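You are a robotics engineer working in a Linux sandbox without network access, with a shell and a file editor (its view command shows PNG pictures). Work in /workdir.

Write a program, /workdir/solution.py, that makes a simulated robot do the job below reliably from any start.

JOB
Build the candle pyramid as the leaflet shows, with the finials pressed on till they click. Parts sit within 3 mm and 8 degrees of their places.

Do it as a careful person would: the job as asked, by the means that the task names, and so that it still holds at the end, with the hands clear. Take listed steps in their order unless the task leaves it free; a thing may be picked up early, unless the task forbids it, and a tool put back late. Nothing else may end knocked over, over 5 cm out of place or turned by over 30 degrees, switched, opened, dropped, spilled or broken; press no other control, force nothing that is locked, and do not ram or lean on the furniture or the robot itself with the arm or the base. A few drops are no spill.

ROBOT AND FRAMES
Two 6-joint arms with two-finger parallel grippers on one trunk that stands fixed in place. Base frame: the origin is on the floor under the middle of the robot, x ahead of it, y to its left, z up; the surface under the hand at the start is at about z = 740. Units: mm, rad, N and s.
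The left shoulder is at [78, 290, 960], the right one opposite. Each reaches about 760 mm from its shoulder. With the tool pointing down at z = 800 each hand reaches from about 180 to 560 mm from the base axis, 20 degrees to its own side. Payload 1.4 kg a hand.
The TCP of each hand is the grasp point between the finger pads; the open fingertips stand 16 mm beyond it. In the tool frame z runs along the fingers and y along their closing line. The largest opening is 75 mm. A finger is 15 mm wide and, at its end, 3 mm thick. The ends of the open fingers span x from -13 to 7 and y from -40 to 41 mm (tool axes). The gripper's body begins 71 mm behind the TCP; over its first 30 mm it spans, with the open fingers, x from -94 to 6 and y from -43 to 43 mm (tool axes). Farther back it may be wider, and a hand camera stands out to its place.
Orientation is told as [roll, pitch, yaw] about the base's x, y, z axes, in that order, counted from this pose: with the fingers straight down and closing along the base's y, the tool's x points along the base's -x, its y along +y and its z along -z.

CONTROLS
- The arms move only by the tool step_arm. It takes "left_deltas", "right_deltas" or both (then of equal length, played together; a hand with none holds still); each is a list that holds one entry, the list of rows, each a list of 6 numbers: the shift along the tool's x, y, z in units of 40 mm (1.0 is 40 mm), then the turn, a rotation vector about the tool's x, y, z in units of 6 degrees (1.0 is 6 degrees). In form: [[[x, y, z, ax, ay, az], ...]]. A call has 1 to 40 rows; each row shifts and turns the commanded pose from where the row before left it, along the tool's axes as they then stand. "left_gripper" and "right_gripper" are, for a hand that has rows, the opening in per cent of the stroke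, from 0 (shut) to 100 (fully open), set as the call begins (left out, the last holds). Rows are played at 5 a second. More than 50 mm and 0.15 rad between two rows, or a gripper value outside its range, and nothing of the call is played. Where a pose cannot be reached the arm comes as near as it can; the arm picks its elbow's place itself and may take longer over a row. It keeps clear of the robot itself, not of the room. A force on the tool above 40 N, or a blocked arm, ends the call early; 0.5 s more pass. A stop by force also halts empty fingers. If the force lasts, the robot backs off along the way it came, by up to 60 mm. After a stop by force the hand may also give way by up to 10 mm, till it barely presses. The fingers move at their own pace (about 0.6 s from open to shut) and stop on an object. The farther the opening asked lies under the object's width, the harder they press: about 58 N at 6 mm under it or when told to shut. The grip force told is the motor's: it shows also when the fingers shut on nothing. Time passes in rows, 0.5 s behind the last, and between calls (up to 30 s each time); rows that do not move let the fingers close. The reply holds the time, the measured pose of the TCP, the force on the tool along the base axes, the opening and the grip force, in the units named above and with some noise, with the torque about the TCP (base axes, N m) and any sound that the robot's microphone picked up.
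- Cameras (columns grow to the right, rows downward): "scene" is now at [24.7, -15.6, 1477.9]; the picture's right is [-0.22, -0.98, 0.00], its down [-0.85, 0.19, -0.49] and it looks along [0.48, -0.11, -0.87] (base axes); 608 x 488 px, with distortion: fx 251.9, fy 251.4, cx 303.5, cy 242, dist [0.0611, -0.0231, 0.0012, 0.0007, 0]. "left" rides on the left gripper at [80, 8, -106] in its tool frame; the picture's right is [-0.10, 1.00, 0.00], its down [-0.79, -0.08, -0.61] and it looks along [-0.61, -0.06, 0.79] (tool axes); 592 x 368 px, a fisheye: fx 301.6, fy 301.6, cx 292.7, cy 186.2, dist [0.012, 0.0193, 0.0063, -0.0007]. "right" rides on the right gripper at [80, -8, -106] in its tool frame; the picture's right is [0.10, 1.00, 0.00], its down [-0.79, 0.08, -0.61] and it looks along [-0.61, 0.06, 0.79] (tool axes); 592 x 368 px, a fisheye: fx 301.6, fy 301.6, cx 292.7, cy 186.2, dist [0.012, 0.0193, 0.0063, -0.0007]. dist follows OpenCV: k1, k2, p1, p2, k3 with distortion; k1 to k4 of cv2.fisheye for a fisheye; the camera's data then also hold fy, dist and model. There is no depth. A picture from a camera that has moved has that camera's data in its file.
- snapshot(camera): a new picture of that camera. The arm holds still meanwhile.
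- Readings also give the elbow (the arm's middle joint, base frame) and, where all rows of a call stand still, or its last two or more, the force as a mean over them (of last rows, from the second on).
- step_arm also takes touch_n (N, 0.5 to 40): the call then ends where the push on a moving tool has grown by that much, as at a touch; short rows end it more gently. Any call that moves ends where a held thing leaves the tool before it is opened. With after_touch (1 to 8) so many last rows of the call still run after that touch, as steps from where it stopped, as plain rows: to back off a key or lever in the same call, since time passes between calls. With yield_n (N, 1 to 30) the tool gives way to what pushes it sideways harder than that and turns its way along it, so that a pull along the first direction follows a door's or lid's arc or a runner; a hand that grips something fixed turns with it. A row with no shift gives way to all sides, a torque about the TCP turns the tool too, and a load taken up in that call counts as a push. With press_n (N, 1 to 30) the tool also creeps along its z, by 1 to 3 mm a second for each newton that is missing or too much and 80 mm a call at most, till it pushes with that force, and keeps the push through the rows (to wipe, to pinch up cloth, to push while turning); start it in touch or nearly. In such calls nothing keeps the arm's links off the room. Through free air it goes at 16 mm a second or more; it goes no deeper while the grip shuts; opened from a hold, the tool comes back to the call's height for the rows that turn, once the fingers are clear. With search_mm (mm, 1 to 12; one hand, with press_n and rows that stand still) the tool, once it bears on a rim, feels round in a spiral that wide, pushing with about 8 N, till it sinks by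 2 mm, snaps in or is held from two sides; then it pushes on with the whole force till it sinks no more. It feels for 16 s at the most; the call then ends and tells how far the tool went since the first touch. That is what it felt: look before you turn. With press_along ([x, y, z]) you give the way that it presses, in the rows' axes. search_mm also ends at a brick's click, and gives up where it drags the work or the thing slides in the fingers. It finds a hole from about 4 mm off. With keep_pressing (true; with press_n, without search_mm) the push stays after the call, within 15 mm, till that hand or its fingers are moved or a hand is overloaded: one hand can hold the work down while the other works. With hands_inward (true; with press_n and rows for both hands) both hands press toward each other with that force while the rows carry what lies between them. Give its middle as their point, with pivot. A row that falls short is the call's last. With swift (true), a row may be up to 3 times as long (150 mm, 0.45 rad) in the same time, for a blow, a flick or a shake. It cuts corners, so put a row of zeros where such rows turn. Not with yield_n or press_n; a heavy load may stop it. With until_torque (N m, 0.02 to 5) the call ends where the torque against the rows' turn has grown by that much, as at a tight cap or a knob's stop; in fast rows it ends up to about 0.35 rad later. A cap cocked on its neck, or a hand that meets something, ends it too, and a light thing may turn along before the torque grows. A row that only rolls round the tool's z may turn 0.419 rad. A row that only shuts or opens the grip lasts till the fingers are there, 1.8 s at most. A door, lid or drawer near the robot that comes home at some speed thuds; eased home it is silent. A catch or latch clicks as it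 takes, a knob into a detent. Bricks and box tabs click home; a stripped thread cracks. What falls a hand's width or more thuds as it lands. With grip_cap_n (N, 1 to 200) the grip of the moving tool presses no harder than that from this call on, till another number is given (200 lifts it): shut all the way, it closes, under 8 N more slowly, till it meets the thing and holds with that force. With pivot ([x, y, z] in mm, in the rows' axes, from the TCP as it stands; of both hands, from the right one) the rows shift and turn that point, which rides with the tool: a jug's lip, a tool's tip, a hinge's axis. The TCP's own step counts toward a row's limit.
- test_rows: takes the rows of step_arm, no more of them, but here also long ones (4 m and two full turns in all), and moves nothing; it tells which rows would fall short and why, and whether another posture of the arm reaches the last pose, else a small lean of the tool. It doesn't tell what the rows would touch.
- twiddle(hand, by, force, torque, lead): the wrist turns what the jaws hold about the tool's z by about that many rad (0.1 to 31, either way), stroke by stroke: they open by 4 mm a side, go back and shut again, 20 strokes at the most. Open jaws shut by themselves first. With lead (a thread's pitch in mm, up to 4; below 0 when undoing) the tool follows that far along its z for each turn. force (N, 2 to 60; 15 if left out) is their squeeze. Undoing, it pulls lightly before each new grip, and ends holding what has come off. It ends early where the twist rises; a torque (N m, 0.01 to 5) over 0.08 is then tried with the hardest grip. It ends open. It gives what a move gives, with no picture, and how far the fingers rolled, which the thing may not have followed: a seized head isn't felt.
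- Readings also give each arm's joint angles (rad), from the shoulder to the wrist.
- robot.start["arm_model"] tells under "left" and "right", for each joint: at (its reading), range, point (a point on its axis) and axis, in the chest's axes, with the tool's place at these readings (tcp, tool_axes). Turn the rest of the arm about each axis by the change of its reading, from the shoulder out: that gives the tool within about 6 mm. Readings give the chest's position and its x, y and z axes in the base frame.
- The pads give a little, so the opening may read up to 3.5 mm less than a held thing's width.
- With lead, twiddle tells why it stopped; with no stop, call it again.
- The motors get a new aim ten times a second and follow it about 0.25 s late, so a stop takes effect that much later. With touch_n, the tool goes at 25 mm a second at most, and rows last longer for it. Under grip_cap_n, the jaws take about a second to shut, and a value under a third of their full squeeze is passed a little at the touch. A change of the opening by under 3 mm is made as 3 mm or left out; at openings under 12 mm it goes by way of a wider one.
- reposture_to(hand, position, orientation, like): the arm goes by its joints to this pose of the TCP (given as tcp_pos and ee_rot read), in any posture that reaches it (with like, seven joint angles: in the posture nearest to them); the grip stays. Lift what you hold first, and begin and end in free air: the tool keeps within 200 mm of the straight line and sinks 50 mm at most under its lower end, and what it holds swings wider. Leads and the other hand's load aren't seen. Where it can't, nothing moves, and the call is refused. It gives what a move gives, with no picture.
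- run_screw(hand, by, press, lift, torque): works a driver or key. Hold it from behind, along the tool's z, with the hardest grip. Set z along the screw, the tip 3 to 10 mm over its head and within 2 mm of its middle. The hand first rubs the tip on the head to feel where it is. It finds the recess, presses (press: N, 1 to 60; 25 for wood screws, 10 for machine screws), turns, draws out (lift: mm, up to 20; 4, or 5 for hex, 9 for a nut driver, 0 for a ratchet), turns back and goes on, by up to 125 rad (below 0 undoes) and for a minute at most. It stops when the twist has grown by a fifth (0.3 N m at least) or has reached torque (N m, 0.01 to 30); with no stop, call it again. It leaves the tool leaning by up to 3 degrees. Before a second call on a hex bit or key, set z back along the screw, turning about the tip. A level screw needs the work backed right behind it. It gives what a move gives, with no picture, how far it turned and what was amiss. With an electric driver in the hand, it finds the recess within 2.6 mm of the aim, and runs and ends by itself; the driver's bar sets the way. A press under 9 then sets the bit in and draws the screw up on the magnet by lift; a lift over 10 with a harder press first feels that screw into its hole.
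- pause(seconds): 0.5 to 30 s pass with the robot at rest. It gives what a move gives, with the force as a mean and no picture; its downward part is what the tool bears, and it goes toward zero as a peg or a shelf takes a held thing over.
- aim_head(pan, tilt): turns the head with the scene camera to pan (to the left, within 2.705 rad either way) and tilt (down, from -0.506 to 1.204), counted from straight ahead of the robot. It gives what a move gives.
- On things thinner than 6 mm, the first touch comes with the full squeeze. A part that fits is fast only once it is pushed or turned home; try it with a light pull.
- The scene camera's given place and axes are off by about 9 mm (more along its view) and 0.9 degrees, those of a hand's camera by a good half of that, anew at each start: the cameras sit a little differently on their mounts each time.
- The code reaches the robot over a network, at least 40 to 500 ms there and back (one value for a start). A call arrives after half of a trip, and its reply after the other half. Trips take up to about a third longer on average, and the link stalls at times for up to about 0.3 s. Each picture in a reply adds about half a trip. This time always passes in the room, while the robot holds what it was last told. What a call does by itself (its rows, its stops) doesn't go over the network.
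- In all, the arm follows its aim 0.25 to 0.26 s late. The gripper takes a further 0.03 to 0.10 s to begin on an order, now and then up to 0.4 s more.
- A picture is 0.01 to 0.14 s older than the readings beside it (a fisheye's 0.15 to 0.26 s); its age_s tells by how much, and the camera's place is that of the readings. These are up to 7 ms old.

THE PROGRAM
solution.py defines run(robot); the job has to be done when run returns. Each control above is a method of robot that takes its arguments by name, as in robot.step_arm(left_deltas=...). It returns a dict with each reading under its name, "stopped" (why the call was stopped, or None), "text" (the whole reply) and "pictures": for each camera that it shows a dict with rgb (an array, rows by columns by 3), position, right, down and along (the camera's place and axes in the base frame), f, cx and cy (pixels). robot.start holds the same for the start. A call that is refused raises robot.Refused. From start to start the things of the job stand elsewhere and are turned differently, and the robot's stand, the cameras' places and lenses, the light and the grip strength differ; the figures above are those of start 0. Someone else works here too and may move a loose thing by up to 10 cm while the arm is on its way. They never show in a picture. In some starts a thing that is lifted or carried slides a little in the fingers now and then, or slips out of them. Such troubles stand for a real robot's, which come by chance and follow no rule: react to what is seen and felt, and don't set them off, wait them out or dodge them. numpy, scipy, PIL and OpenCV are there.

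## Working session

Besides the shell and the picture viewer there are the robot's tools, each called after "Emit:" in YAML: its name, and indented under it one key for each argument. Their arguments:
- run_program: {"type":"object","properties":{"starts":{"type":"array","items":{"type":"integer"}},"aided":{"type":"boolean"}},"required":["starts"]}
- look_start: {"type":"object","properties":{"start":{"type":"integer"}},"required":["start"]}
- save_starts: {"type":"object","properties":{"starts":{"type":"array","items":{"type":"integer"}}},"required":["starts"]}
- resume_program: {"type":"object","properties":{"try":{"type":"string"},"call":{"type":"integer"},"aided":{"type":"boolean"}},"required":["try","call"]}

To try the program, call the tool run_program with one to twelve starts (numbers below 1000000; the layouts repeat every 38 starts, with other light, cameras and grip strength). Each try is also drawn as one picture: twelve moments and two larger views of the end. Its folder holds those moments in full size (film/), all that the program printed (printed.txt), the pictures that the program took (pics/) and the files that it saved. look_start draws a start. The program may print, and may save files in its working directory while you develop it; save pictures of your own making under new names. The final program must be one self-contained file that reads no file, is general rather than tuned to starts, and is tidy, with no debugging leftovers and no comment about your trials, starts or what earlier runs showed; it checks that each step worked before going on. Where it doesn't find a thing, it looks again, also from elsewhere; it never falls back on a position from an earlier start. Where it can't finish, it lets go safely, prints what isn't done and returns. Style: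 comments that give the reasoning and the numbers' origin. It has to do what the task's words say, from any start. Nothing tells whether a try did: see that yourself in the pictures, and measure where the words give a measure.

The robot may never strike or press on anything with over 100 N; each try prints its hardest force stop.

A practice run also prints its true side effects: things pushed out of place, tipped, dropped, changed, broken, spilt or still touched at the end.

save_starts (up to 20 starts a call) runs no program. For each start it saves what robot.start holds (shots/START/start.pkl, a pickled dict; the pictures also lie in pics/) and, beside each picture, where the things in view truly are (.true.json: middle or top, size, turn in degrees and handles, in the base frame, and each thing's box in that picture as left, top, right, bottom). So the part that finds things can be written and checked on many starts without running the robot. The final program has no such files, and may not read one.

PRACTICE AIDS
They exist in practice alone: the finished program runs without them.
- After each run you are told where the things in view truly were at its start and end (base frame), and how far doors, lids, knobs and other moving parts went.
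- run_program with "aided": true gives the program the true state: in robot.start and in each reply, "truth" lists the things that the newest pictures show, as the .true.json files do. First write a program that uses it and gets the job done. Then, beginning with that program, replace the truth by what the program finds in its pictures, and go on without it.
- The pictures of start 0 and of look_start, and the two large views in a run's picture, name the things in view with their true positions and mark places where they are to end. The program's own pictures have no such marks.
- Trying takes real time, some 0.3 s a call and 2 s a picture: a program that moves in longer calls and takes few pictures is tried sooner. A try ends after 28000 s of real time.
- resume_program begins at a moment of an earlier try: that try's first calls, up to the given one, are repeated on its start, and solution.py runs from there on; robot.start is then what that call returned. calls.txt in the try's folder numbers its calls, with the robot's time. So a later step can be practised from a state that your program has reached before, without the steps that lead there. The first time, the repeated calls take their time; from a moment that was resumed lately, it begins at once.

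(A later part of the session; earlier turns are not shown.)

```bash
cd /workdir && ls && wc -l src/*.py && ls runs | tail -20
```

```text
a1.py
a2.py
a3.py
a4.py
a4b.py
a5.py
a6.py
all4.sh
cam.py
d2.py
dev.py
ed.py
exp.py
exp_job.py
fin.py
ins.py
kin.py
kin_test.py
lay.py
lg.sh
lk.py
lk2.py
mall.sh
mk.sh
mock.py
mock2.py
mock_more.py
mp.py
opt.py
pics
rp.py
rs.py
runs
shots
solution.py
src
st.py
start0
synth.py
t1.py
t10.py
t11.py
t12.py
t2.py
t3.py
t4.py
t5.py
t6.py
t7.py
t8.py
t9.py
tmp
tr.py
xlib.py
xlib2.py
    43 src/dev_job.py
    16 src/dev_rec.py
   167 src/p1_frames.py
   283 src/p2_shapes.py
   349 src/p3_vision.py
   361 src/p4_arm.py
   324 src/p5_survey.py
   243 src/p6_plan.py
   388 src/p7_hands.py
   477 src/p8_job.py
    14 src/p9_run.py
  2665 total
038_start35
038_start36
039_start24
040_start27
041_start11
041_start24
041_start30
041_start33
041_start37
041_start44
041_start46
041_start48
041_start55
041_start57
041_start63
041_start77
042_start24
043_start48
rp
w
```

```bash
cd /workdir && cat src/p8*.py
```

```text
# ---------------------------------------------------------------- the job

# The leaflet's steps after the base: the part, what carries it, where on that its foot goes, and the mouths.
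STEPS = [(TURNTABLE, BASE, [23.2 * UP], [7.8]),
         (TREE, TURNTABLE, TREE_HOLES - 7.4 * UP, [7.2]),
         (PILLAR, BASE, PILLAR_HOLES - 12 * UP, [12]),
         (CANDLE, BASE, CUPS, [10.5]),
         (CROWN, BASE, [130 * UP], [17]),
         (FINIAL, PILLAR, [131 * UP], [8]),
         (SHAFT, CROWN, [-100 * UP], [125, 20]),
         (WHEEL, SHAFT, [148.6 * UP], [13.4])]
TIGHT = CANDLE, FINIAL
REGRASP = 5.0       # the cost of setting a part down and taking it anew
AWKWARD = 7.0       # a grasp that costs more is worth avoiding
HOPELESS = 25.0     # what it counts to have no grasp at all
SURE_REACH = 630.0  # from an arm's root, to a part that lies on the bench


def seats_on(things, step):
    shape, carrier, feet, mouths = step
    seats = [Seat(shape, thing, frame(foot), mouths) for thing in things if thing.shape is carrier for foot in feet]
    return sorted(seats, key=lambda seat: -seat.place[0])   # far ones first, while the way to them is free


def pyramid_on(base, steps):
    """The base with the seats of all parts that these steps put on it."""
    things = [base]
    for step in steps:
        things += seats_on(things, step)
    return things


def is_tippy(thing):
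    return thing.shape in (TREE, PILLAR, SHAFT) and not tilt_of(thing.pose)


def carried(things, way):
    return [Thing(thing.shape, way @ thing.pose, FIXED) for thing in things]


def swept(parts, base, way):
    """The parts that the base would brush on that move."""
    centres = np.linspace(base.place, moved(way, base.place), 5)[:, :2]
    gaps = [cKDTree(moved(part.pose, part.shape.skin)[:, :2]).query(centres)[0] - BASE.radius for part in parts]
    return [part for part, gap in zip(parts, gaps) if gap.min() < min(gap[0] - 0.5, 11)]


class Builder(Handler):
    site = np.zeros(3)  # where the base was last found to stand well
    ready_for = None    # the number of the step that the bench was last made ready for

    def build(self):
        if not self.things:  #DEV-
            self.get_to_know()
            checkpoint(self, "survey")  #DEV
        for _ in range(40):     # twice the number of parts, since some may have to be set again
            if not self.persist():
                return
        raise Trouble("parts keep coming off")

    def advance(self, thorough):
        """Sets the next part in the leaflet's order and tells whether there was one. If not, the hands go clear."""
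        for number, step in enumerate(STEPS):
            if self.open_seats(step):
                if any(arm.held and arm.held.shape is not step[0] for arm in self.arms):
                    self.deliver(self.places_aside())
                if thorough and not any(arm.held for arm in self.arms):
                    self.prepare(number)
                for _ in range(8 if thorough and step[0] is PILLAR else 0):
                    if not any(self.rake_in(finial, self.open_seats(step)[0]) for finial in self.loose(FINIAL)):
                        break
                self.fill(self.open_seats(step)[0])
                checkpoint(self, step[0].name)  #DEV
                return True
        self.back_off(True)
        return False

    def prepare(self, number):
        if np.linalg.norm(self.one(BASE).place - self.site) > 15:
            self.set_base(number)
        elif number != self.ready_for:
            self.clear_behind(number)
        self.site = self.one(BASE).place
        if number != self.ready_for and STEPS[number][0] is PILLAR:
            self.square_turntable()
        self.ready_for = number

    def get_to_know(self):
        """Surveys the bench, and looks again from elsewhere while that fails or a part is missing."""
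        for pan in (0, 0.25, -0.25):
            try:
                self.survey(pan)
                break
            except Trouble as trouble:
                print(f"Trouble: {trouble}.")
        else:
            raise Trouble("the kit cannot be made out")
        for _ in range(2):
            if any(len(self.all(shape)) < count for shape, count in COUNTS.items() if shape is not LEAFLET):
                self.take_stock()

    def persist(self):
        """Advances by one part, and after trouble tries anew. The last tries leave out what only prepares."""
        for attempt in range(9):
            try:
                return self.advance(attempt < 5)
            except Trouble as trouble:
                print(f"Trouble: {trouble}.")
                note("TROUBLE", trouble); trouble_hook(self)  #DEV
                self.recover(isinstance(trouble, Changed), attempt % 3 == 2)
        raise Trouble("too many tries have failed")

    def recover(self, changed, afresh):
        """Backs off, and takes stock if the bench has changed. To begin afresh, it also empties the hands."""
        for arm in self.arms:
            if not arm.is_parked():
                self.mishaps.append(arm.pose)
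                arm.doubt += np.diag([0.004, 0.004]) ** 2   # a contact may have taught it wrong leads
        for attempt in range(4):
            try:
                self.back_off(afresh and attempt < 2)
            except Trouble as trouble:
                print(f"Trouble: {trouble}.")
                note("TROUBLE2", trouble)  #DEV
                changed = True
            if all(arm.is_parked() for arm in self.arms):
                return self.take_stock() if changed or afresh else None
        raise Trouble("an arm cannot get clear")

    def back_off(self, emptied):
        for arm in sorted(self.arms, key=lambda arm: (arm.held is not None, -arm.opening)):
            if arm.held and arm.held.clicked:
                seats = [seat for step in STEPS if step[0] is arm.held.shape for seat in seats_on(self.things, step)]
                self.finish([arm], min(seats, key=lambda seat: np.linalg.norm(seat.offset(arm.held))))
            if arm.held and emptied and self.best_place(self.places_aside())[0] < np.inf:
                self.deliver(self.places_aside())
            self.park(arm)

    def places_aside(self):
        """Where the held part can be put down: as it would rest, or failing that, however it sits in the fingers."""
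        part, relief = self.arms[0].held or self.arms[1].held, self.relief()
        stations = self.stations_for(part.shape, relief)
        for station in stations:
            station.rest = REGRASP * is_tippy(station)
        for spot, heading, lean in itertools.product(self.free_spots(relief, part.shape.reach + 10), (-45, 0, 45), (0, 30)):
            rotation = attitude(heading * DEG, lean * DEG)
            depth = -(np.r_[FINGER_POINTS, moved(part.local, part.shape.skin)] @ rotation[2]).min()
            stations.append(Seat(part.shape, None, frame(spot + (depth + 2) * UP, rotation) @ part.local))
            stations[-1].rest = HOPELESS
        return stations

    def open_seats(self, step):
        self.one(step[1])
        return [seat for seat in seats_on(self.things, step)
                if not any(part.parent is seat.parent and seat.has(part, 5) for part in self.all(seat.shape))]

    def loose(self, shape):
        return [part for part in self.all(shape) if part.parent is None]

    def pick_cost(self, part, relief):
        return Holds(self.arms, part, relief).costs.min()

    def set_base(self, number):
        """Slides and turns the base by one of its cups, if need be, so that all seats and all parts can be got at."""
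        base = self.one(BASE)
        group = [base] + [thing for thing in self.things if base in thing.chain()[1:]]
        staying = []
        for _ in range(8):  # the cup turns a little in the grip, and parts may have to be moved in between
            parts = [part for shape in (FINIAL, TREE, TURNTABLE, CROWN, WHEEL) for part in self.loose(shape) if part not in staying]
            move = self.plan_base(group, parts, number)
            blocking = swept(parts, base, move[0]) if move else []
            if blocking:
                if not self.move_aside(blocking[0], *carried([base], move[0])):
                    staying.append(blocking[0])
                continue
            if move:
                self.drag(group, *move)
            if not (self.clear_behind(number) or move):
                return

    def plan_base(self, group, parts, number):
        """The best move for the base, if any is worth while. The parts can be taken out of its way."""
        base, small = group[0], sorted((part for part in parts if part.shape.is_small), key=lambda part: -part.middle[0])
        now = {part: self.pick_cost(part, self.relief([part])) for part in parts}
        at_best = {part: np.clip(self.pick_cost(part, self.relief([*group, part])), AWKWARD, 3 * HOPELESS) for part in small}

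        def cost(way, limit):
            there, gone = Thing(BASE, way @ base.pose, FIXED), swept(parts, base, way)
            total = sum(2 * REGRASP + now[part] for part in gone)
            for part in small:
                if total < limit and part not in gone and np.linalg.norm(part.middle - there.middle) < 250:
                    then = self.pick_cost(part, self.relief([*group, *gone, part], [there]))
                    total += np.clip(then, at_best[part], 3 * HOPELESS) - at_best[part]
            return total + self.hardest_seat(there, number, limit - total)

        shifts = [np.zeros(3)] + [length * level(way * DEG) for length in (20, 40, 60, 85, 115) for way in range(90, 271, 30)]
        cups = [Thing(CUP, frame(cup), FIXED, base) for cup in CUPS]
        return self.plan_slide(group, cups, shifts, range(-42, 43, 14), cost, parts)

    def shift_rack(self, part):
        """Makes room for a part by sliding the long rack, by less than what would count as out of place."""
        for rack in self.all(LONG_RACK):
            riders = [shaft for shaft in self.loose(SHAFT) if stands_in(shaft, rack)]
            home, group = self.homes.setdefault(rack, rack.place), [rack, *riders, *self.all(SLEEVE)]
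            shifts = [home - rack.place + length * level(way * DEG) for length in (25, 40) for way in range(0, 360, 45)]
            bars = [Thing(BAR, frame([0, y, 0], turn_z(90 * DEG)), FIXED, rack) for y in (-30, 0, 30)]
            move = self.plan_slide(group, bars, shifts, [0],
                                   lambda way, limit: self.pick_cost(part, self.relief([part, *group], carried(group, way))))
            if move:
                self.drag(group, *move)

    def square_turntable(self):
        """Turns the turntable back by one of its trees, since setting them may have spun it."""
        turntable, trees = self.one(TURNTABLE), self.all(TREE)
        for _ in range(3):
            spin = -wrapped(bearing(turntable.local[:3, 0]), 90 * DEG) / DEG
            note("SPIN", spin)  #DEV
            move = abs(spin) > 3 and self.plan_slide([turntable, *trees], trees, [np.zeros(3)], [spin],
                                                     lambda way, limit: HOPELESS * np.allclose(way, np.eye(4)))
            if not move:
                return
            self.drag([turntable, *trees], *move)

    def plan_slide(self, group, handles, shifts, spins, cost, movable=()):
        """The move of a thing, with what stands in it, that lowers the cost most for the least effort, if one does."""
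        thing, fixed, others, whole = group[0], self.relief([*group, *movable]), self.relief(group), self.relief()
        holds = [Holds(self.arms, handle, whole, picking=False) for handle in handles]
        tools, openings = np.reshape([each.tools for each in holds], (-1, 4, 4)), np.ravel([each.openings for each in holds])
        moves = [(1 + np.linalg.norm(shift) / 70 + (spin / 35) ** 2, shift, spin * DEG) for shift in shifts for spin in spins]
        least, best = cost(np.eye(4), np.inf), None
        for effort, shift, spin in sorted(moves, key=lambda move: move[0]):
            shares = np.linspace(0, 1, 5)
            ways = frame(thing.place + shares[:, None] * shift, turn_z(shares * spin)) @ frame(-thing.place)
            gaps = fixed.gaps(moved(ways @ thing.pose, thing.shape.skin), below=-1.0)
            if effort + 1.5 > least or gaps.min() < min(gaps[0], 11):
                continue
            total = effort + cost(ways[-1], least - effort)
            if total < least:
                drags = np.stack([each.costs for each in holds], 1).reshape(2, -1)
                for (arm, each), way in itertools.product(zip(self.arms, drags), ways[2::2]):
                    each[each < np.inf] += pose_costs(arm, way @ tools[each < np.inf], others, openings.max())
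                if drags.min() < np.inf:
                    which, grasp = np.unravel_index(drags.argmin(), drags.shape)
                    least, best = total, (ways[-1], self.arms[which], tools[grasp], openings[grasp])
                    note("  base move", thing.shape.name, shift, spin / DEG, total - effort, drags.min())  #DEV
        return best

    def drag(self, group, way, arm, tool, opening):
        thing, slack = group[0], group[0].slack
        self.grasp(arm, thing, tool, opening, opening - PICK_ROOM)
        try:
            arm.glide(way @ arm.pose, 5.0, learn=False)
        finally:
            for each in group:
                if each.parent not in group:
                    each.hang(each.parent, way @ each.pose, each.slack)
            self.release(arm)
        thing.slack = slack * [4, 4, 1, 1, 1, 3]
        self.see([arm], thing)
        thing.slack = slack
        note("  base now", thing.place, bearing(thing.local[:3, 0]) / DEG)  #DEV

    def foresee(self, base, number, without=(), besides=()):
        """The relief as it will be when the step of that number begins."""
        used = [BASE] + [step[0] for step in STEPS[:number]]
        return self.relief([*without, *(thing for thing in self.things if thing.shape in used or thing.foot is not None)],
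                           [*besides, *pyramid_on(base, STEPS[:number])])

    def hardest_seat(self, base, now, limit):
        """The cost of the hardest seat from this step on, on a base in that place, or any cost over the limit."""
        worst = 0.0
        for number in (3, 5, 1, 2, 6, 7):   # the likeliest to be hard come first
            if number >= now and worst < min(limit, HOPELESS):
                relief = self.foresee(base, number)
                for seat in seats_on(pyramid_on(base, STEPS[:number]), STEPS[number]):
                    if worst < min(limit, HOPELESS):
                        worst = max(worst, seat.find_holds(self.arms, relief).costs.min())
        return min(worst, HOPELESS)

    def clear_behind(self, now):
        """Brings parts of later steps out from where the growing pyramid would shut them in; tells whether there were any."""
        base, cleared = self.one(BASE), False
        for number, step in list(enumerate(STEPS))[now + 1:]:
            for part in self.loose(step[0]):
                cost = self.pick_cost(part, self.foresee(base, number + 1, self.all(step[0])))
                if cost > AWKWARD and self.pick_cost(part, self.relief([part])) < cost - REGRASP:
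                    cleared |= self.move_aside(part, base)
        return cleared

    def move_aside(self, part, base):
        """Puts the part where it can be got at when the pyramid has grown on that base; tells whether it could."""
        number = [step[0] for step in STEPS].index(part.shape)
        seat = seats_on(pyramid_on(base, STEPS[:number]), STEPS[number])[-1]
        seat.find_holds(self.arms, self.foresee(base, number))
        stations = self.stations(seat, self.relief([part], pyramid_on(base, STEPS[:number + 1])))
        note("CLEAR", part.shape.name, part.middle.round())  #DEV
        cost, *pick = self.best_pick([part], stations)
        if cost < np.inf:
            self.lift(self.fetch(*pick))
            self.deliver(stations)
        return bool(cost < np.inf)

    def rake_in(self, finial, seat):
        """Draws a finial nearer that lies beyond the fingers' reach, and tells whether it has.

        The rake is the foot of a pillar, which then stays in the hand for the next stroke, or for that seat.
        """
        strokes, relief = self.strokes_for(finial), self.relief([finial])
        if strokes and not any(arm.held for arm in self.arms):
            seat.find_holds(self.arms, relief)
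            detour = np.min([start.find_holds(self.arms, relief).least + start.rest for start, _ in strokes], 0)
            cost, *pick = self.best_pick(self.loose(PILLAR), [seat], detour)
            note("RAKE pick", cost, detour.min())  #DEV
            if cost < np.inf:
                self.lift(self.fetch(*pick))
        choices = []
        for arm, (start, way) in itertools.product([arm for arm in self.arms if arm.held], strokes):
            tools = start.pose @ SPINS @ inverse(arm.held.local)
            costs = np.max([pose_costs(arm, shifted(tools, share * way), relief, arm.opening, start.lift) for share in (0, 0.5, 1)], 0)
            costs += start.rest + self.unease(tools)
            if costs.min() < np.inf:
                choices.append((costs.min(), arm, Seat(PILLAR, finial, start.local @ SPINS[costs.argmin()]), way))
        if choices:
            _, arm, start, way = min(choices, key=lambda choice: choice[0])
            note("RAKE", finial.middle, finial.pose[:3, 2], "way", way, "pillar", start.pose[:3, 2], "cost", _, start.rest)  #DEV
            self.place(arm, start)
            arm.glide(shifted(start.tool(arm.held, -2), way), 4.0, learn=False)
            self.things.remove(finial)
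            self.back_off(False)
            self.take_stock()
            checkpoint(self, "rake")  #DEV
        return bool(choices)

    def strokes_for(self, finial):
        """For a finial that needs them, pairs of a pillar's place behind it and the way to draw it from there."""
        if any(np.hypot(*(finial.middle - arm.calibration.root)[:2]) < SURE_REACH for arm in self.arms):
            return []
        now, later = self.relief([finial]), self.foresee(self.one(BASE), 6, self.all(FINIAL))
        if self.pick_cost(finial, later) < 2 * AWKWARD:
            return []
        spot, strokes = np.r_[finial.middle[:2], TABLE], []
        for direction in level(np.arange(100, 261, 20) * DEG):
            # It turns as it is pushed, so a goal is the better the more of its turns can be picked up there.
            cost = min([HOPELESS] + [length / 25 + np.mean([
                min(self.pick_cost(Thing(FINIAL, frame(spot + length * direction, turn_z(spin * DEG)) @ FINIAL.rests()[1], FIXED), later), HOPELESS)
                for spin in (0, 45, 90, 135)]) for length in (45, 90, 135) if now.gaps(spot + np.outer(range(20, length, 5), direction)) >= 15])
            for arm, slant in itertools.product(self.arms, (5, 20, 35)) if cost < HOPELESS else ():
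                pose = frame(spot - (FINIAL.reach + 11) * direction + 8 * UP, turn_z(bearing(spot - arm.calibration.root)) @ turn_y(-slant * DEG))
                if now.gaps(moved(shifted(pose, np.outer(range(0, 61, 10), direction)), PILLAR.skin)).min() >= 6:
                    strokes.append((Seat(PILLAR, finial, inverse(finial.pose) @ pose), 60 * direction))
                    strokes[-1][0].rest = cost + slant / 15
        return strokes

    def fill(self, seat):
        """Brings a part to the seat, by way of places on the bench if no one grasp will do."""
        for _ in range(5):
            relief, places = self.relief(), [seat]
            stuck = [part for part in self.loose(seat.shape) if seat.has(part, 30)]
            seat.find_holds(self.arms, self.relief(stuck))
            if stuck and seat.shape in TIGHT and np.hypot(*seat.offset(stuck[0])[:2]) < 4 and tilt_of(stuck[0].pose) < 12 * DEG:
                # It has found its way in. Lifting a finial from here could pull its pillar out.
                if self.finish([self.fetch(*self.best_pick(stuck, places)[1:])], seat):
                    return
                continue
            if not any(arm.held for arm in self.arms):
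                parts = stuck or self.loose(seat.shape)
                if parts and all(self.pick_cost(part, self.relief([part])) > 2 * AWKWARD for part in parts):
                    self.shift_rack(parts[0])
                    relief = self.relief()
                cost, *pick = self.best_pick(parts, places)
                if cost > seat.holds.costs.min() + REGRASP + 4:
                    places += self.stations(seat, self.relief(parts) if len(parts) == 1 else relief)
                    cost, *pick = self.best_pick(parts, places)
                note("FETCH", seat.shape.name, "for", seat.place, "cost", cost)  #DEV
                self.lift(self.fetch(*pick))
            if len(places) == 1 and self.best_place(places)[0] > seat.holds.costs.min() + 3 * REGRASP:
                places += self.stations(seat, relief)
            if self.deliver(places):
                return
        raise Trouble(f"the {seat.shape.name} does not come to sit")

    def stations(self, seat, relief):
        """Free places on the bench, each with the cost of getting a part from there to the seat."""
        stations = self.stations_for(seat.shape, relief)
        for station in stations:
            station.find_holds(self.arms, relief)
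        for _ in range(3):
            onward = np.min([place.holds.least + place.rest for place in [seat] + stations], 0)
            for station in stations:
                station.rest = REGRASP * (1 + 3 * is_tippy(station)) + (station.holds.costs + onward).min()
        return stations

    def stations_for(self, shape, relief):
        turns = turn_z(np.arange(0, 360, 45) * DEG)
        stations = [Seat(shape, None, frame(spot, spin) @ rest) for rest in shape.rests()
                    for spot in self.free_spots(relief, min(shape.reach, np.inf if tilt_of(rest) else shape.radius + 20) + 10)
                    for spin in turns[:8 if tilt_of(rest) else 1 + GRASPS[shape].keyed]]
        if shape is TREE:
            # A hand that has taken a lying tree meets the bench before the tree is upright. But a
            # candle cup takes the tree's foot at a slant, and there it can be taken anew.
            stations += [Seat(TREE, self.one(BASE), frame(cup + 10 * UP, spin @ turn_y(20 * DEG)) @ frame(-5 * UP))
                         for cup in CUPS for spin in turns]
        return stations

    def free_spots(self, relief, radius):
        """The roomiest spots within easy reach of the left arm, of the right one and of both."""
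        heights = relief.layers[0][tuple(np.moveaxis(GRID[..., :2] - relief.CORNER, -1, 0).astype(int))]
        bench = ndimage.binary_fill_holes(ndimage.binary_closing(self.bare, iterations=3))
        inside, room, headroom = (GRID_STEP * ndimage.distance_transform_edt(free) for free in (bench, heights == 0, heights < 60))
        room = np.minimum(room, inside + 0.6 * max(radius - 50, 0))     # a large part may overhang the bench a little
        stretch = [(np.abs(np.linalg.norm((GRID - arm.calibration.root)[..., :2], axis=2) - 390) - 40).clip(0) for arm in self.arms]
        merits, spots = np.where(room > radius, room.clip(None, radius + 35) + 0.3 * headroom.clip(None, 160), -np.inf), []
        for penalty in [np.maximum(*stretch), *stretch] * 2:
            if merits.max() > -np.inf:
                spots.append(GRID.reshape(-1, 3)[np.argmax(merits - 0.5 * penalty)])
                merits[np.linalg.norm(GRID - spots[-1], axis=2) < 80] = -np.inf
        return spots

    def best_pick(self, parts, places, detour=0.0):
        """The cheapest way to take one of the parts to one of the places."""
        picks = [(np.inf, None, None, None)]
        onward = detour + np.min([place.holds.least + place.rest for place in places] or [np.inf], 0)
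        for part in parts:
            holds = Holds(self.arms, part, self.relief([part]))
            costs = holds.costs + onward + self.unease(holds.tools)
            picks.append((costs.min(), part, holds, np.unravel_index(costs.argmin(), costs.shape)))
        return min(picks, key=lambda pick: pick[0])

    def fetch(self, part, holds, choice):
        if part is None:
            raise Trouble("no part for this step can be got at")
        arm = self.arms[choice[0]]
        note("  pick", part.middle, "tilt %.0f" % (tilt_of(part.pose) / DEG), arm.name, holds.costs[choice], holds.tools[choice[1:]][:3, 2])  #DEV
        self.grasp(arm, part, holds.tools[choice[1:]], holds.openings[choice[1:]], GRASPS[part.shape].widths[choice[1]])
        self.take(arm, part, GRASPS[part.shape].crossings[choice[1]])
        return arm

    def best_place(self, places):
        """The cheapest of the places for the part as it sits in the hand, with the spin to give it there."""
        arm, relief, choices = self.arms[self.arms[0].held is None], self.relief(), [(np.inf, None, None, None)]
        for place in places:
            spins = SPINS[::9] if GRASPS[place.shape].keyed else SPINS
            tools = place.pose @ spins @ inverse(arm.held.local)
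            costs = np.minimum(*(pose_costs(arm, tools, relief, arm.opening + 2 + RELEASE_ROOM, place.lift, reserve)
                                 + 4 * (1 - reserve) for reserve in (0, 1)))
            costs += place.rest + self.unease(tools) + 25 * tools[:, 2, 1] ** 2
            choices.append((costs.min(), arm, place, spins[costs.argmin()]))
        return min(choices, key=lambda choice: choice[0])

    def deliver(self, places):
        """Puts the held part down in the best of the places; tells whether it now sits in the pyramid."""
        cost, arm, seat, spin = self.best_place(places)
        if np.isinf(cost):
            raise Trouble("there is no place for the part as it is held")
        note("  deliver", "SEAT" if seat.mouths else "station", seat.middle, cost - seat.rest, (seat.pose @ spin @ inverse(arm.held.local))[:3, 2])  #DEV
        seat = Seat(seat.shape, seat.parent, seat.local @ spin, seat.mouths)
        return self.finish(self.place(arm, seat), seat)

    def finish(self, arms, seat):
        """Presses the held part home if it is a tight one, lets go of it and looks whether it sits."""
        arm, part = arms[0], arms[0].held
        home = not seat.mouths or part.shape not in TIGHT or part.clicked or self.press(arm, seat)
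        part.hang(None, seat.pose, sigmas(1, 2.5, 1.5, 1) if seat.mouths else sigmas(2.5, 2, 10, 1) if seat.parent else STANDING)
        if part.clicked:
            seat.keep(part)
        self.release(arm)
        if seat.parent:
            self.see(arms, part, self.landmarks(seat))
            note("RESULT", part.middle - seat.middle, tilt_of(part.pose) / DEG)  #DEV
            if seat.mouths and seat.has(part, 2.5 if home else 1.2):
                seat.keep(part)
            if self.fallen():
                raise Changed("a part of the pyramid does not show")
        self.park(self.other(arm))
        return part.parent is not None
```

```bash
cd /workdir && cat src/p7*.py
```

```text
# ---------------------------------------------------------------- handling

# A held part's slack in the tool's axes. The pads leave it least along and about their own plane.
GRIPPED = np.array([1.0, 0.3, 1.0, 0.5 * DEG, 1.5 * DEG, 0.5 * DEG])
GLIMPSE = 0.05  # the least share of a thing that is worth fitting
AIM = 0.65  # how well a part is lined up before it goes down; the chamfers catch nearly twice that


class Seat(Thing):
    """A place for a part. Its mouths are the heights over it at which the part has to find a hole or a pin."""

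    def __init__(self, shape, parent, local, mouths=()):
        super().__init__(shape, local, FIXED, parent)
        self.mouths, self.lift = mouths, max(mouths, default=0) + 22
        self.holds, self.rest = None, 0.0 if mouths else np.inf     # the grasps here, the cost of the way on

    def find_holds(self, arms, relief):
        self.holds = Holds(arms, self, relief, RELEASE_ROOM if self.mouths else PICK_ROOM, max(self.lift, HOVER), False)
        return self.holds

    def tool(self, part, height):
        """The tool's pose that has the held part so high over the seat."""
        return shifted(self.pose @ inverse(part.local), height * UP)

    def offset(self, part):
        return part.place - self.place

    def has(self, part, within):
        # No part can be too low, nor can the shaft be aside in its two holes, so that is mostly the look's error.
        x, y, z = part.middle - self.middle
        aside = np.hypot(x, y) * (0.35 if self.shape is SHAFT and within < 10 else 1)
        return np.hypot(aside, max(z, -0.4 * z)) < within and tilt_of(part.pose) < 2 * within * DEG

    def keep(self, part):
        """Counts the part as built in here."""
        part.hang(self.parent, part.pose, SEATED)
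        part.foot = self.local[:3, 3]
        part.reseat()


def stands_in(part, rack):
    return part.shape is SHAFT and rack.shape.distance(moved(inverse(rack.pose), part.place[None]))[0] < 1


class Handler(Bench):
    """Looks at parts, picks them up and puts them into their seats."""

    def other(self, arm):
        return self.arms[arm is self.arms[0]]

    def relief(self, without=(), besides=()):
        things = [thing for thing in self.things if thing not in without and thing.parent not in self.arms]
        return Relief([*things, *besides], self.clutter)

    def unease(self, tools):
        """A cost for tool poses within some 30 degrees of one that had trouble, so that a new try differs."""
        return sum(4 * (np.linalg.norm((tools - pose)[..., 3], axis=-1) < 70)
                   * np.exp(-((tools - pose)[..., :3] ** 2).sum((-1, -2)) / 0.6) for pose in self.mishaps)

    def way(self, arm, goal):
        """The way up, across and down to a set of joint angles, and how near it comes to the other arm."""
        way = over_the_top(arm, goal, self.relief())
        return way, distance_between(arm, np.vstack(way), self.other(arm))

    def travel(self, arm, goal, opening=None):
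        (up, across, down), distance = self.way(arm, goal)
        if distance < 12 and distance < distance_between(arm, arm.angles, self.other(arm)) - 3:
            raise Trouble("the arms are in each other's way")
        if len(up) > 1:
            arm.follow(up[1:])
        arm.drop_trim()
        arm.sweep(down[0], opening)
        if len(down) > 1:
            arm.settle(arm.pose_at(down[0]), arm.place, 2.0)
            arm.follow(down[1:])
        self.check_hold(arm)

    def park(self, arm):
        """Parks the arm, after the other one if that has the freer way."""
        other = self.other(arm)
        if not arm.is_parked():
            distance = self.way(arm, arm.parked)[1]
            if distance < 30 and not other.is_parked() and self.way(other, other.parked)[1] > distance:
                self.travel(other, other.parked)
            self.travel(arm, arm.parked)

    def check_hold(self, arm):
        if arm.held and arm.opening < arm.grip_width - 3:
            name, arm.held = arm.held.shape.name, None
            self.things = [thing for thing in self.things if thing.parent is not arm]
            raise Changed(f"the {name} has left the fingers")

    def look(self, arms, subjects, wary=False, earlier=()):
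        """Measures the subjects, and the large things near them, in a new picture of each arm and in earlier ones.

        It gives the quality of each subject in each picture, or nan where it is hidden. A wary
        look does not go by glimpses, and makes sure that those large things have not been moved.
        """
        views = self.views = [*(View(self.picture(arm.name), arm.mount, FIXED, arm) for arm in arms), *earlier]
        self.check_hold(arms[0])
        for arm, view in zip(arms, views):
            view.screen_with(arm.hand + arm.body() + self.other(arm).hand + [Thing(WRIST, self.other(arm).pose, FIXED)])
        near = sorted((thing for thing in self.large() if thing not in subjects),
                      key=lambda thing: np.linalg.norm(thing.middle - subjects[0].middle))
        pairs, held = [], arms[0].held
        for view in views:
            shown = [thing for thing in near[:3] if visible(view, thing, self.things) > 0.3][:2]
            shown += [thing for thing in subjects if visible(view, thing, self.things) > (0.25 if wary else GLIMPSE)]
            pairs += [(view, thing) for thing in shown]
        slacks = {thing: thing.slack for subject in subjects for thing in subject.chain()
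                  if thing in self.things and thing.foot is None}
        best = None
        for doubt in (1, 3, 10):
            # A part may have slid in the fingers or on the bench, so a poor fit gets a wider search.
            for thing in self.things:
                thing.reseat()
            for thing, slack in slacks.items():
                thing.slack = slack * (doubt if thing is held else min(doubt, 3))
            fits = dict(zip(pairs, measure(pairs, self.things)))
            for thing, slack in slacks.items():
                thing.slack = slack
            # That may also go astray, so it counts only if it fits clearly better.
            merit = sum(fit.quality * min(fit.count / 60, 1) for fit in fits.values())
            if best is None or merit > best[0] + 0.05:
                best = merit, fits, {node: node.local for pair in pairs for end in pair for node in end.chain()}
            _, fits, poses = best
            for node, local in poses.items():
                node.local = local
            qualities = np.array([[fits[view, thing].quality if (view, thing) in fits and fits[view, thing].count >= Fit.FEWEST
                                   else np.nan for view in views] for thing in subjects])
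            if not (qualities < GOOD).any() or doubt > 1 and ((qualities[-1] > GOOD).any() or not held):
                break
        seen(self, views, fits, subjects)  #DEV
        for arm in arms:
            arm.keep_trim()
        for (_, thing), fit in fits.items() if wary else ():
            if thing not in subjects and fit.share > 0.4 and fit.quality < 0.7 * GOOD:
                raise Changed(f"the {thing.shape.name} is not where it was seen")
        return qualities

    def see(self, arms, part, landmarks=(), earlier=()):
        """Measures a part against some landmarks. One at least has to show, and the first has to fit if it does."""
        qualities = self.look(arms, [*landmarks, self.whole(part)], earlier=earlier)
        good = (qualities > GOOD).any(1)
        if landmarks and not good[0] and (qualities[0] > 0).any():
            raise Changed("the pyramid is not as it was")
        if part is arms[0].held and not part.shape.is_small and (qualities[-1, 1:] < 0.6 * GOOD).any():
            self.find_swing(part)
            raise Trouble(f"the {part.shape.name} has swung in the fingers")
        if not good[-1] or landmarks and not good[:-1].any():
            raise Trouble(f"the {(landmarks[0] if good[-1] else part).shape.name} is not where it was expected")

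    def find_swing(self, part):
        """Finds how far a knock has swung a held part between the pads, which the hand's own camera hardly sees."""
        pads = part.parent.pose @ frame(10 * UP)
        poses = pads @ frame(rotation=turn_y(np.arange(-64, 65, 8) * DEG)) @ inverse(pads) @ part.pose
        for view in self.views:
            view.hang(None, view.pose, FIXED)
        trials = [double(part, sigmas(4, 3, 3, 3), pose) for pose in poses]
        qualities = [min(fit.quality for fit in measure([(view, trial) for view in self.views[::-1]], self.things))
                     for trial in trials]
        note("  swing", np.array(qualities))  #DEV
        if max(qualities) > GOOD:
            part.hang(part.parent, trials[np.argmax(qualities)].pose, GRIPPED)

    def see_over(self, arms, seat, mouth, doubtful):
        """Measures the held part against its seat. That takes two directions; in doubt, the other hand gives both."""
        self.see(arms, arms[0].held, self.landmarks(seat))
        if len(arms) > 1 and (doubtful or visible(self.views[0], self.landmarks(seat)[0], self.things) <= GLIMPSE):
            first = self.views[1]
            first.hang(None, first.pose, arms[1].slack)
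            self.observe(arms[0], seat, seat.place + (mouth + 5) * UP, first.place)
            self.see(arms, arms[0].held, self.landmarks(seat), [first])

    def landmarks(self, seat):
        """What shows where a seat is: the pyramid as a whole, then the parts that the new one has to meet."""
        mates = self.all({CROWN: PILLAR, FINIAL: CROWN, SHAFT: TURNTABLE}.get(seat.shape))
        return [self.whole(thing) for thing in dict.fromkeys([self.one(BASE), *mates, seat.parent])]

    def identify(self, arm, part):
        """Makes sure from close by that the part lies as it was thought to. Small ones are easily mistaken."""
        middle, axis = part.middle, part.pose[:3, 2]
        quality, pose = self.look([arm], [part], wary=True)[0, 0], part.pose
        if np.isnan(quality):
            return
        self.things.remove(part)
        if part.shape.is_small or quality < GOOD:
            trials = [self.try_pose(part.shape, guess, self.views, 1.0) for guess in guesses(part.shape, pose, part.shape.rests())]
            quality, pose = max([(quality + 0.05, pose)] + trials, key=lambda trial: trial[0])
        if quality < GOOD + 0.05:
            self.mirages.append(middle)
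            raise Changed(f"the {part.shape.name} is not where it was seen")
        part.hang(part.parent, pose, part.slack)
        self.things.append(part)
        if np.linalg.norm(part.middle - middle) > 8 or pose[:3, 2] @ axis < np.cos(15 * DEG):
            raise Trouble(f"the {part.shape.name} lies otherwise than it seemed")

    def grasp(self, arm, part, tool, opening, width):
        """Grips the part with the tool at that pose, as it is relative to the part."""
        offset, axis = shifted(tool, -part.middle), part.pose[:3, 2]
        self.park(self.other(arm))
        self.travel(arm, arm.angles_at(shifted(tool, HOVER * UP)), opening)
        if any(thing.parent is part for thing in self.things):
            self.see([arm], part)
        else:
            self.identify(arm, part)

        def goal(height):
            swing = wrapped(bearing(part.pose[:3, 2]) - bearing(axis)) * (axis[2] < 0.6)
            return frame(part.middle + height * UP, turn_z(swing)) @ offset

        arm.settle(goal(HOVER), arm.place, 2.0)
        arm.glide(goal(0.5))
        # In the shade between the fingers a dark part shows only faintly.
        if self.look([arm], [self.whole(part)])[0, 0] < 0.6 * GOOD:
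            raise Trouble(f"the {part.shape.name} is not between the fingers")
        arm.settle(goal(0), arm.place, 1.2)
        note("   at grasp", arm.place - goal(0)[:3, 3])  #DEV
        arm.grip(0)
        note("   opening", arm.opening, width, twist_of(inverse(arm.pose) @ part.pose)[:3])  #DEV
        if not width - 5.5 < arm.opening < width + 2:
            shut = arm.opening
            arm.grip(opening)
            raise Trouble(f"the fingers shut to {shut:.0f} mm on the {part.shape.name}")

    def take(self, arm, part, crossing):
        """Counts the gripped part as held. The pads have turned it straight about the point between them."""
        local = inverse(arm.pose) @ part.pose
        crossing, axis = moved(local, crossing), local[:3, 2]
        straight = unit(axis * ([0, 1, 0] if abs(axis[1]) > 0.75 else [1, 0, 1]))
        local = frame(crossing * [1, 0, 1], turn_between(axis, straight)) @ shifted(local, -crossing)
        part.hang(arm, arm.pose @ local, GRIPPED)
        arm.held, arm.grip_width = part, arm.opening

    def lift(self, arm):
        """Lifts the held part. The shaft can bind in its sleeve and take the rack along; then both are set down again."""
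        part, start = arm.held, arm.angles
        sleeves = [Seat(SHAFT, rack, inverse(rack.pose) @ part.pose) for rack in self.all(LONG_RACK) if stands_in(part, rack)]
        arm.glide(shifted(arm.pose, (56 if sleeves else 30) * UP), 6.0, learn=False)
        for sleeve in sleeves:
            self.look(self.observe(arm, sleeve, part.place), [part])
            if self.has_risen(sleeve.parent, part.pose @ inverse(sleeve.local)):
                arm.follow(between(arm.angles, start, 10), learn=False)
                part.hang(None, sleeve.pose, STANDING)
                self.release(arm)
                raise Changed("the rack has come along with the shaft")
        self.see([arm], part)

    def has_risen(self, rack, pose):
        """Whether the latest pictures show the rack rather near that pose in the air than where it stood."""
        trials = [double(rack, 3 * STANDING), double(rack, sigmas(5, 8, 4, 5), pose)]
        qualities = [max([GOOD] + [fit.quality for fit in measure([(view, trial) for view in self.views], self.things)])
                     for trial in trials]
        note("  rack", np.array(qualities), trials[0].place - rack.place, trials[1].place - rack.place)  #DEV
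        return trials[np.argmax(qualities)].place[2] > TABLE + 8

    def observe(self, worker, seat, point, first=None):
        """Brings the other hand to where it best sees how far off a point is from a first eye, by default the worker's."""
        arm, relief = self.other(worker), self.relief()
        angles = viewpoints(arm, point)
        angles = angles[body_gaps(arm, angles, hand_points(75)[::12]) > 40]
        angles = np.vstack([some[relief.gaps(arm_points(arm, some), below=22.0) >= 20] for some in np.array_split(angles, 8)])
        eyes = moved(arm.pose_at(angles), arm.mount[None, :3, 3])[:, 0]
        sight = unit(point - (moved(worker.pose, worker.mount[:3, 3]) if first is None else first))
        # The parts' long edges are upright, so a level angle between the two sights counts most.
        merits = np.linalg.norm(np.cross(unit(point - eyes), sight) * [0.5, 0.5, 1], axis=1)
        merits /= (np.linalg.norm(point - eyes, axis=1) + 100) * (1 + self.unease(arm.pose_at(angles)) / 4)
        axis = moved(inverse(arm.pose_at(angles)) @ worker.held.pose, np.outer((0.3, 0.6, 0.9), seat.shape.height * UP))
        for own, at in zip([*FINGERS, PALM], np.outer((-37.5, 37.5, 0), (0, 1, 0))):
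            merits *= 1 - 0.7 * own.hides(axis.reshape(-1, 3) - at, arm.mount[:3, 3] - at, 0).reshape(-1, 3).mean(1)
        mates = self.all(PILLAR) if seat.shape is CROWN else [seat.parent]
        blocking = [thing for thing in self.things if thing not in (worker.held, *mates)]
        blocking += worker.hand + [Thing(WRIST, worker.pose, FIXED)]
        near = [np.vstack([moved(thing.pose, thing.shape.skin) for thing in things]) for things in ([worker.held], mates)]
        near = [points[np.argsort(np.linalg.norm(points - point, axis=1))[np.int32(np.geomspace(0.02, 0.5, 20) * len(points))]]
                for points in near]
        checked = np.zeros(len(merits), bool)
        while len(merits) and merits.max() > 0:
            best = merits.argmax()
            if checked[best]:
                way = np.vstack(over_the_top(arm, angles[best], relief))
                if distance_between(arm, way, worker) > 45:
                    note("   observer", eyes[best] - point, merits[best] * 300, len(merits), checked.sum())  #DEV
                    self.travel(arm, angles[best], 75)
                    return [worker, arm]
                merits[best] = 0
            elif distance_between(arm, angles[best], worker, seat.offset(worker.held)[2]) > 45:
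                same = np.linalg.norm(eyes - eyes[best], axis=1) < 1
                merits[same] *= (unhidden(near[0], eyes[best], blocking + mates)
                                 * (0.2 + unhidden(near[1], eyes[best], blocking + [worker.held])) / 1.2)
                checked |= same
            else:
                merits[best] = 0
        return [worker]

    def place(self, arm, seat):
        """Brings the held part into the seat, but for a last bit that it slides by itself. Gives the arms that watch."""
        part, arms = arm.held, [arm]
        # A shaft that was taken anew may still be through the crown.
        mouths = [mouth for mouth in seat.mouths if mouth < seat.offset(part)[2] + 20 or np.hypot(*seat.offset(part)[:2]) > 10]
        if len(mouths) == len(seat.mouths):
            self.travel(arm, arm.angles_at(seat.tool(part, seat.lift)))
            arm.settle(seat.tool(part, seat.lift), part.place, 2.0)
        if seat.parent:
            arms = self.observe(arm, seat, seat.place + (np.mean(mouths or 10) + 5) * UP)
            self.see(arms, part, self.landmarks(seat))
        else:
            self.look(arms, [part])
        if not mouths:
            arm.settle(seat.tool(part, seat.lift), part.place, 1.0)
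            arm.glide(seat.tool(part, -2), 5.0, learn=False)
        for mouth in mouths:
            if not any(self.enter(arms, seat, mouth, attempt > 0) for attempt in range(4)):
                raise Trouble(f"the {part.shape.name} does not go in")
        if seat.offset(part)[2] > 4.5 and part.shape not in (TREE, PILLAR, FINIAL, SHAFT):
            step = arm.nudge(seat.tool(part, 1), part.place, 1.0, 0, 1.5 * DEG)
            arm.follow(between(arm.angles, arm.angles + step, 4), learn=False)
            note("   lowered", seat.offset(part))  #DEV
        return arms

    def enter(self, arms, seat, mouth, doubtful):
        """Lines the held part up over a mouth and dips it in. If it meets the rim, it is raised again."""
        arm, part = arms[0], arms[0].held
        if np.isinf(pose_costs(arm, seat.tool(part, 1)[None], self.relief(), arm.opening + 2, 0, 0)[0]):
            raise Trouble(f"the {part.shape.name} has slid in the fingers")
        # The crown meets four tenons at once and the shaft two holes, so these two have to be straighter.
        askew = (0.5 if part.shape in (CROWN, SHAFT) else 1.2) * DEG
        if seat.offset(part)[2] > mouth + 11:
            arm.settle(seat.tool(part, seat.offset(part)[2]), part.place, 2.0, askew=askew)
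            arm.glide(seat.tool(part, mouth + 6), 6.0)
        # At its second mouth the shaft is led by the first, where nudges would mostly bind it.
        led = mouth < seat.mouths[0]
        for attempt in range(3 if led else 6):
            arc = arm.rates(part.place)[:, 1]
            if attempt or not led:
                arm.settle(shifted(seat.tool(part, mouth), 5 * arc / arc[2]), part.place, (0.65 + led) * AIM, 2.5, askew)
            self.see_over(arms, seat, mouth, doubtful)
            arc, over = arm.rates(part.place)[:, 1], seat.offset(part)[2] - mouth
            miss = np.hypot(*(seat.offset(part) - arc / arc[2] * over)[:2])
            tilt = turn_vector(part.pose[:3, :3] @ seat.pose[:3, :3].T) * [1, 1, part.shape is CROWN]
            note("   miss", (seat.offset(part) - arc / arc[2] * over)[:2], "h", over, tilt / DEG)  #DEV
            if miss > 15:
                raise Trouble(f"the {part.shape.name} has been pushed aside")
            if miss < (1 + led) * AIM and 0.5 < over < 9 and np.linalg.norm(tilt) < (1.5 + led) * askew:
                break
        if miss > 2.5 * (1 + led) * AIM or over > 12 or np.linalg.norm(tilt) > 3 * DEG:
            return False
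        for _ in range(2):
            if seat.offset(part)[2] > mouth - 2:
                arm.dip(seat.offset(part)[2] - mouth + 4, part.place)
                note("   dipped", seat.offset(part) - mouth * UP)  #DEV
        self.look(arms, [*self.landmarks(seat), part])
        note("   seen", seat.offset(part) - mouth * UP)  #DEV
        depth, aside = mouth - seat.offset(part)[2], np.hypot(*seat.offset(part)[:2])
        # The turntable tips under a tree before its peg is far in.
        deep = depth > 1.5 and aside < (min(1 + 0.4 * depth, 3) if part.shape is TREE else 3)
        caught = depth > 0.7 and aside < (2 if led or part.shape in (PILLAR, CANDLE) else 1) * AIM
        if (deep or caught) and (part.shape is not PILLAR or self.press(arm, seat)):
            return True
        arm.glide(shifted(arm.pose, (mouth + 7 - seat.offset(part)[2]) * UP), 4.0, learn=False)
        return False

    def press(self, arm, seat):
        """Presses the held part down ever harder, and tells whether that has worked.

        A finial has to click, a candle has to reach the bottom, and a pillar has to be so far in that it cannot topple.
        """
        part, home = arm.held, False
        for force in (3, 6, 9) if part.shape is PILLAR else range(4, 41, 4):
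            try:
                arm.push(force, part.place, 2.0 * (force < 10 and part.shape is not FINIAL))
            except Stopped:
                break
            note("   push", force, seat.offset(part))  #DEV
            height = seat.offset(part)[2] + Arm.GIVE * force
            home = {PILLAR: height < 7, CANDLE: force >= 12 and height < 1}.get(part.shape, part.clicked)
            if home:
                break
        arm.relax()
        return home or part.clicked

    def release(self, arm):
        arm.held = None
        arm.relax()
        arm.grip(arm.opening + 2 + RELEASE_ROOM)
        arm.follow(ascent(arm, arm.angles, self.relief(), 3)[1:])
```

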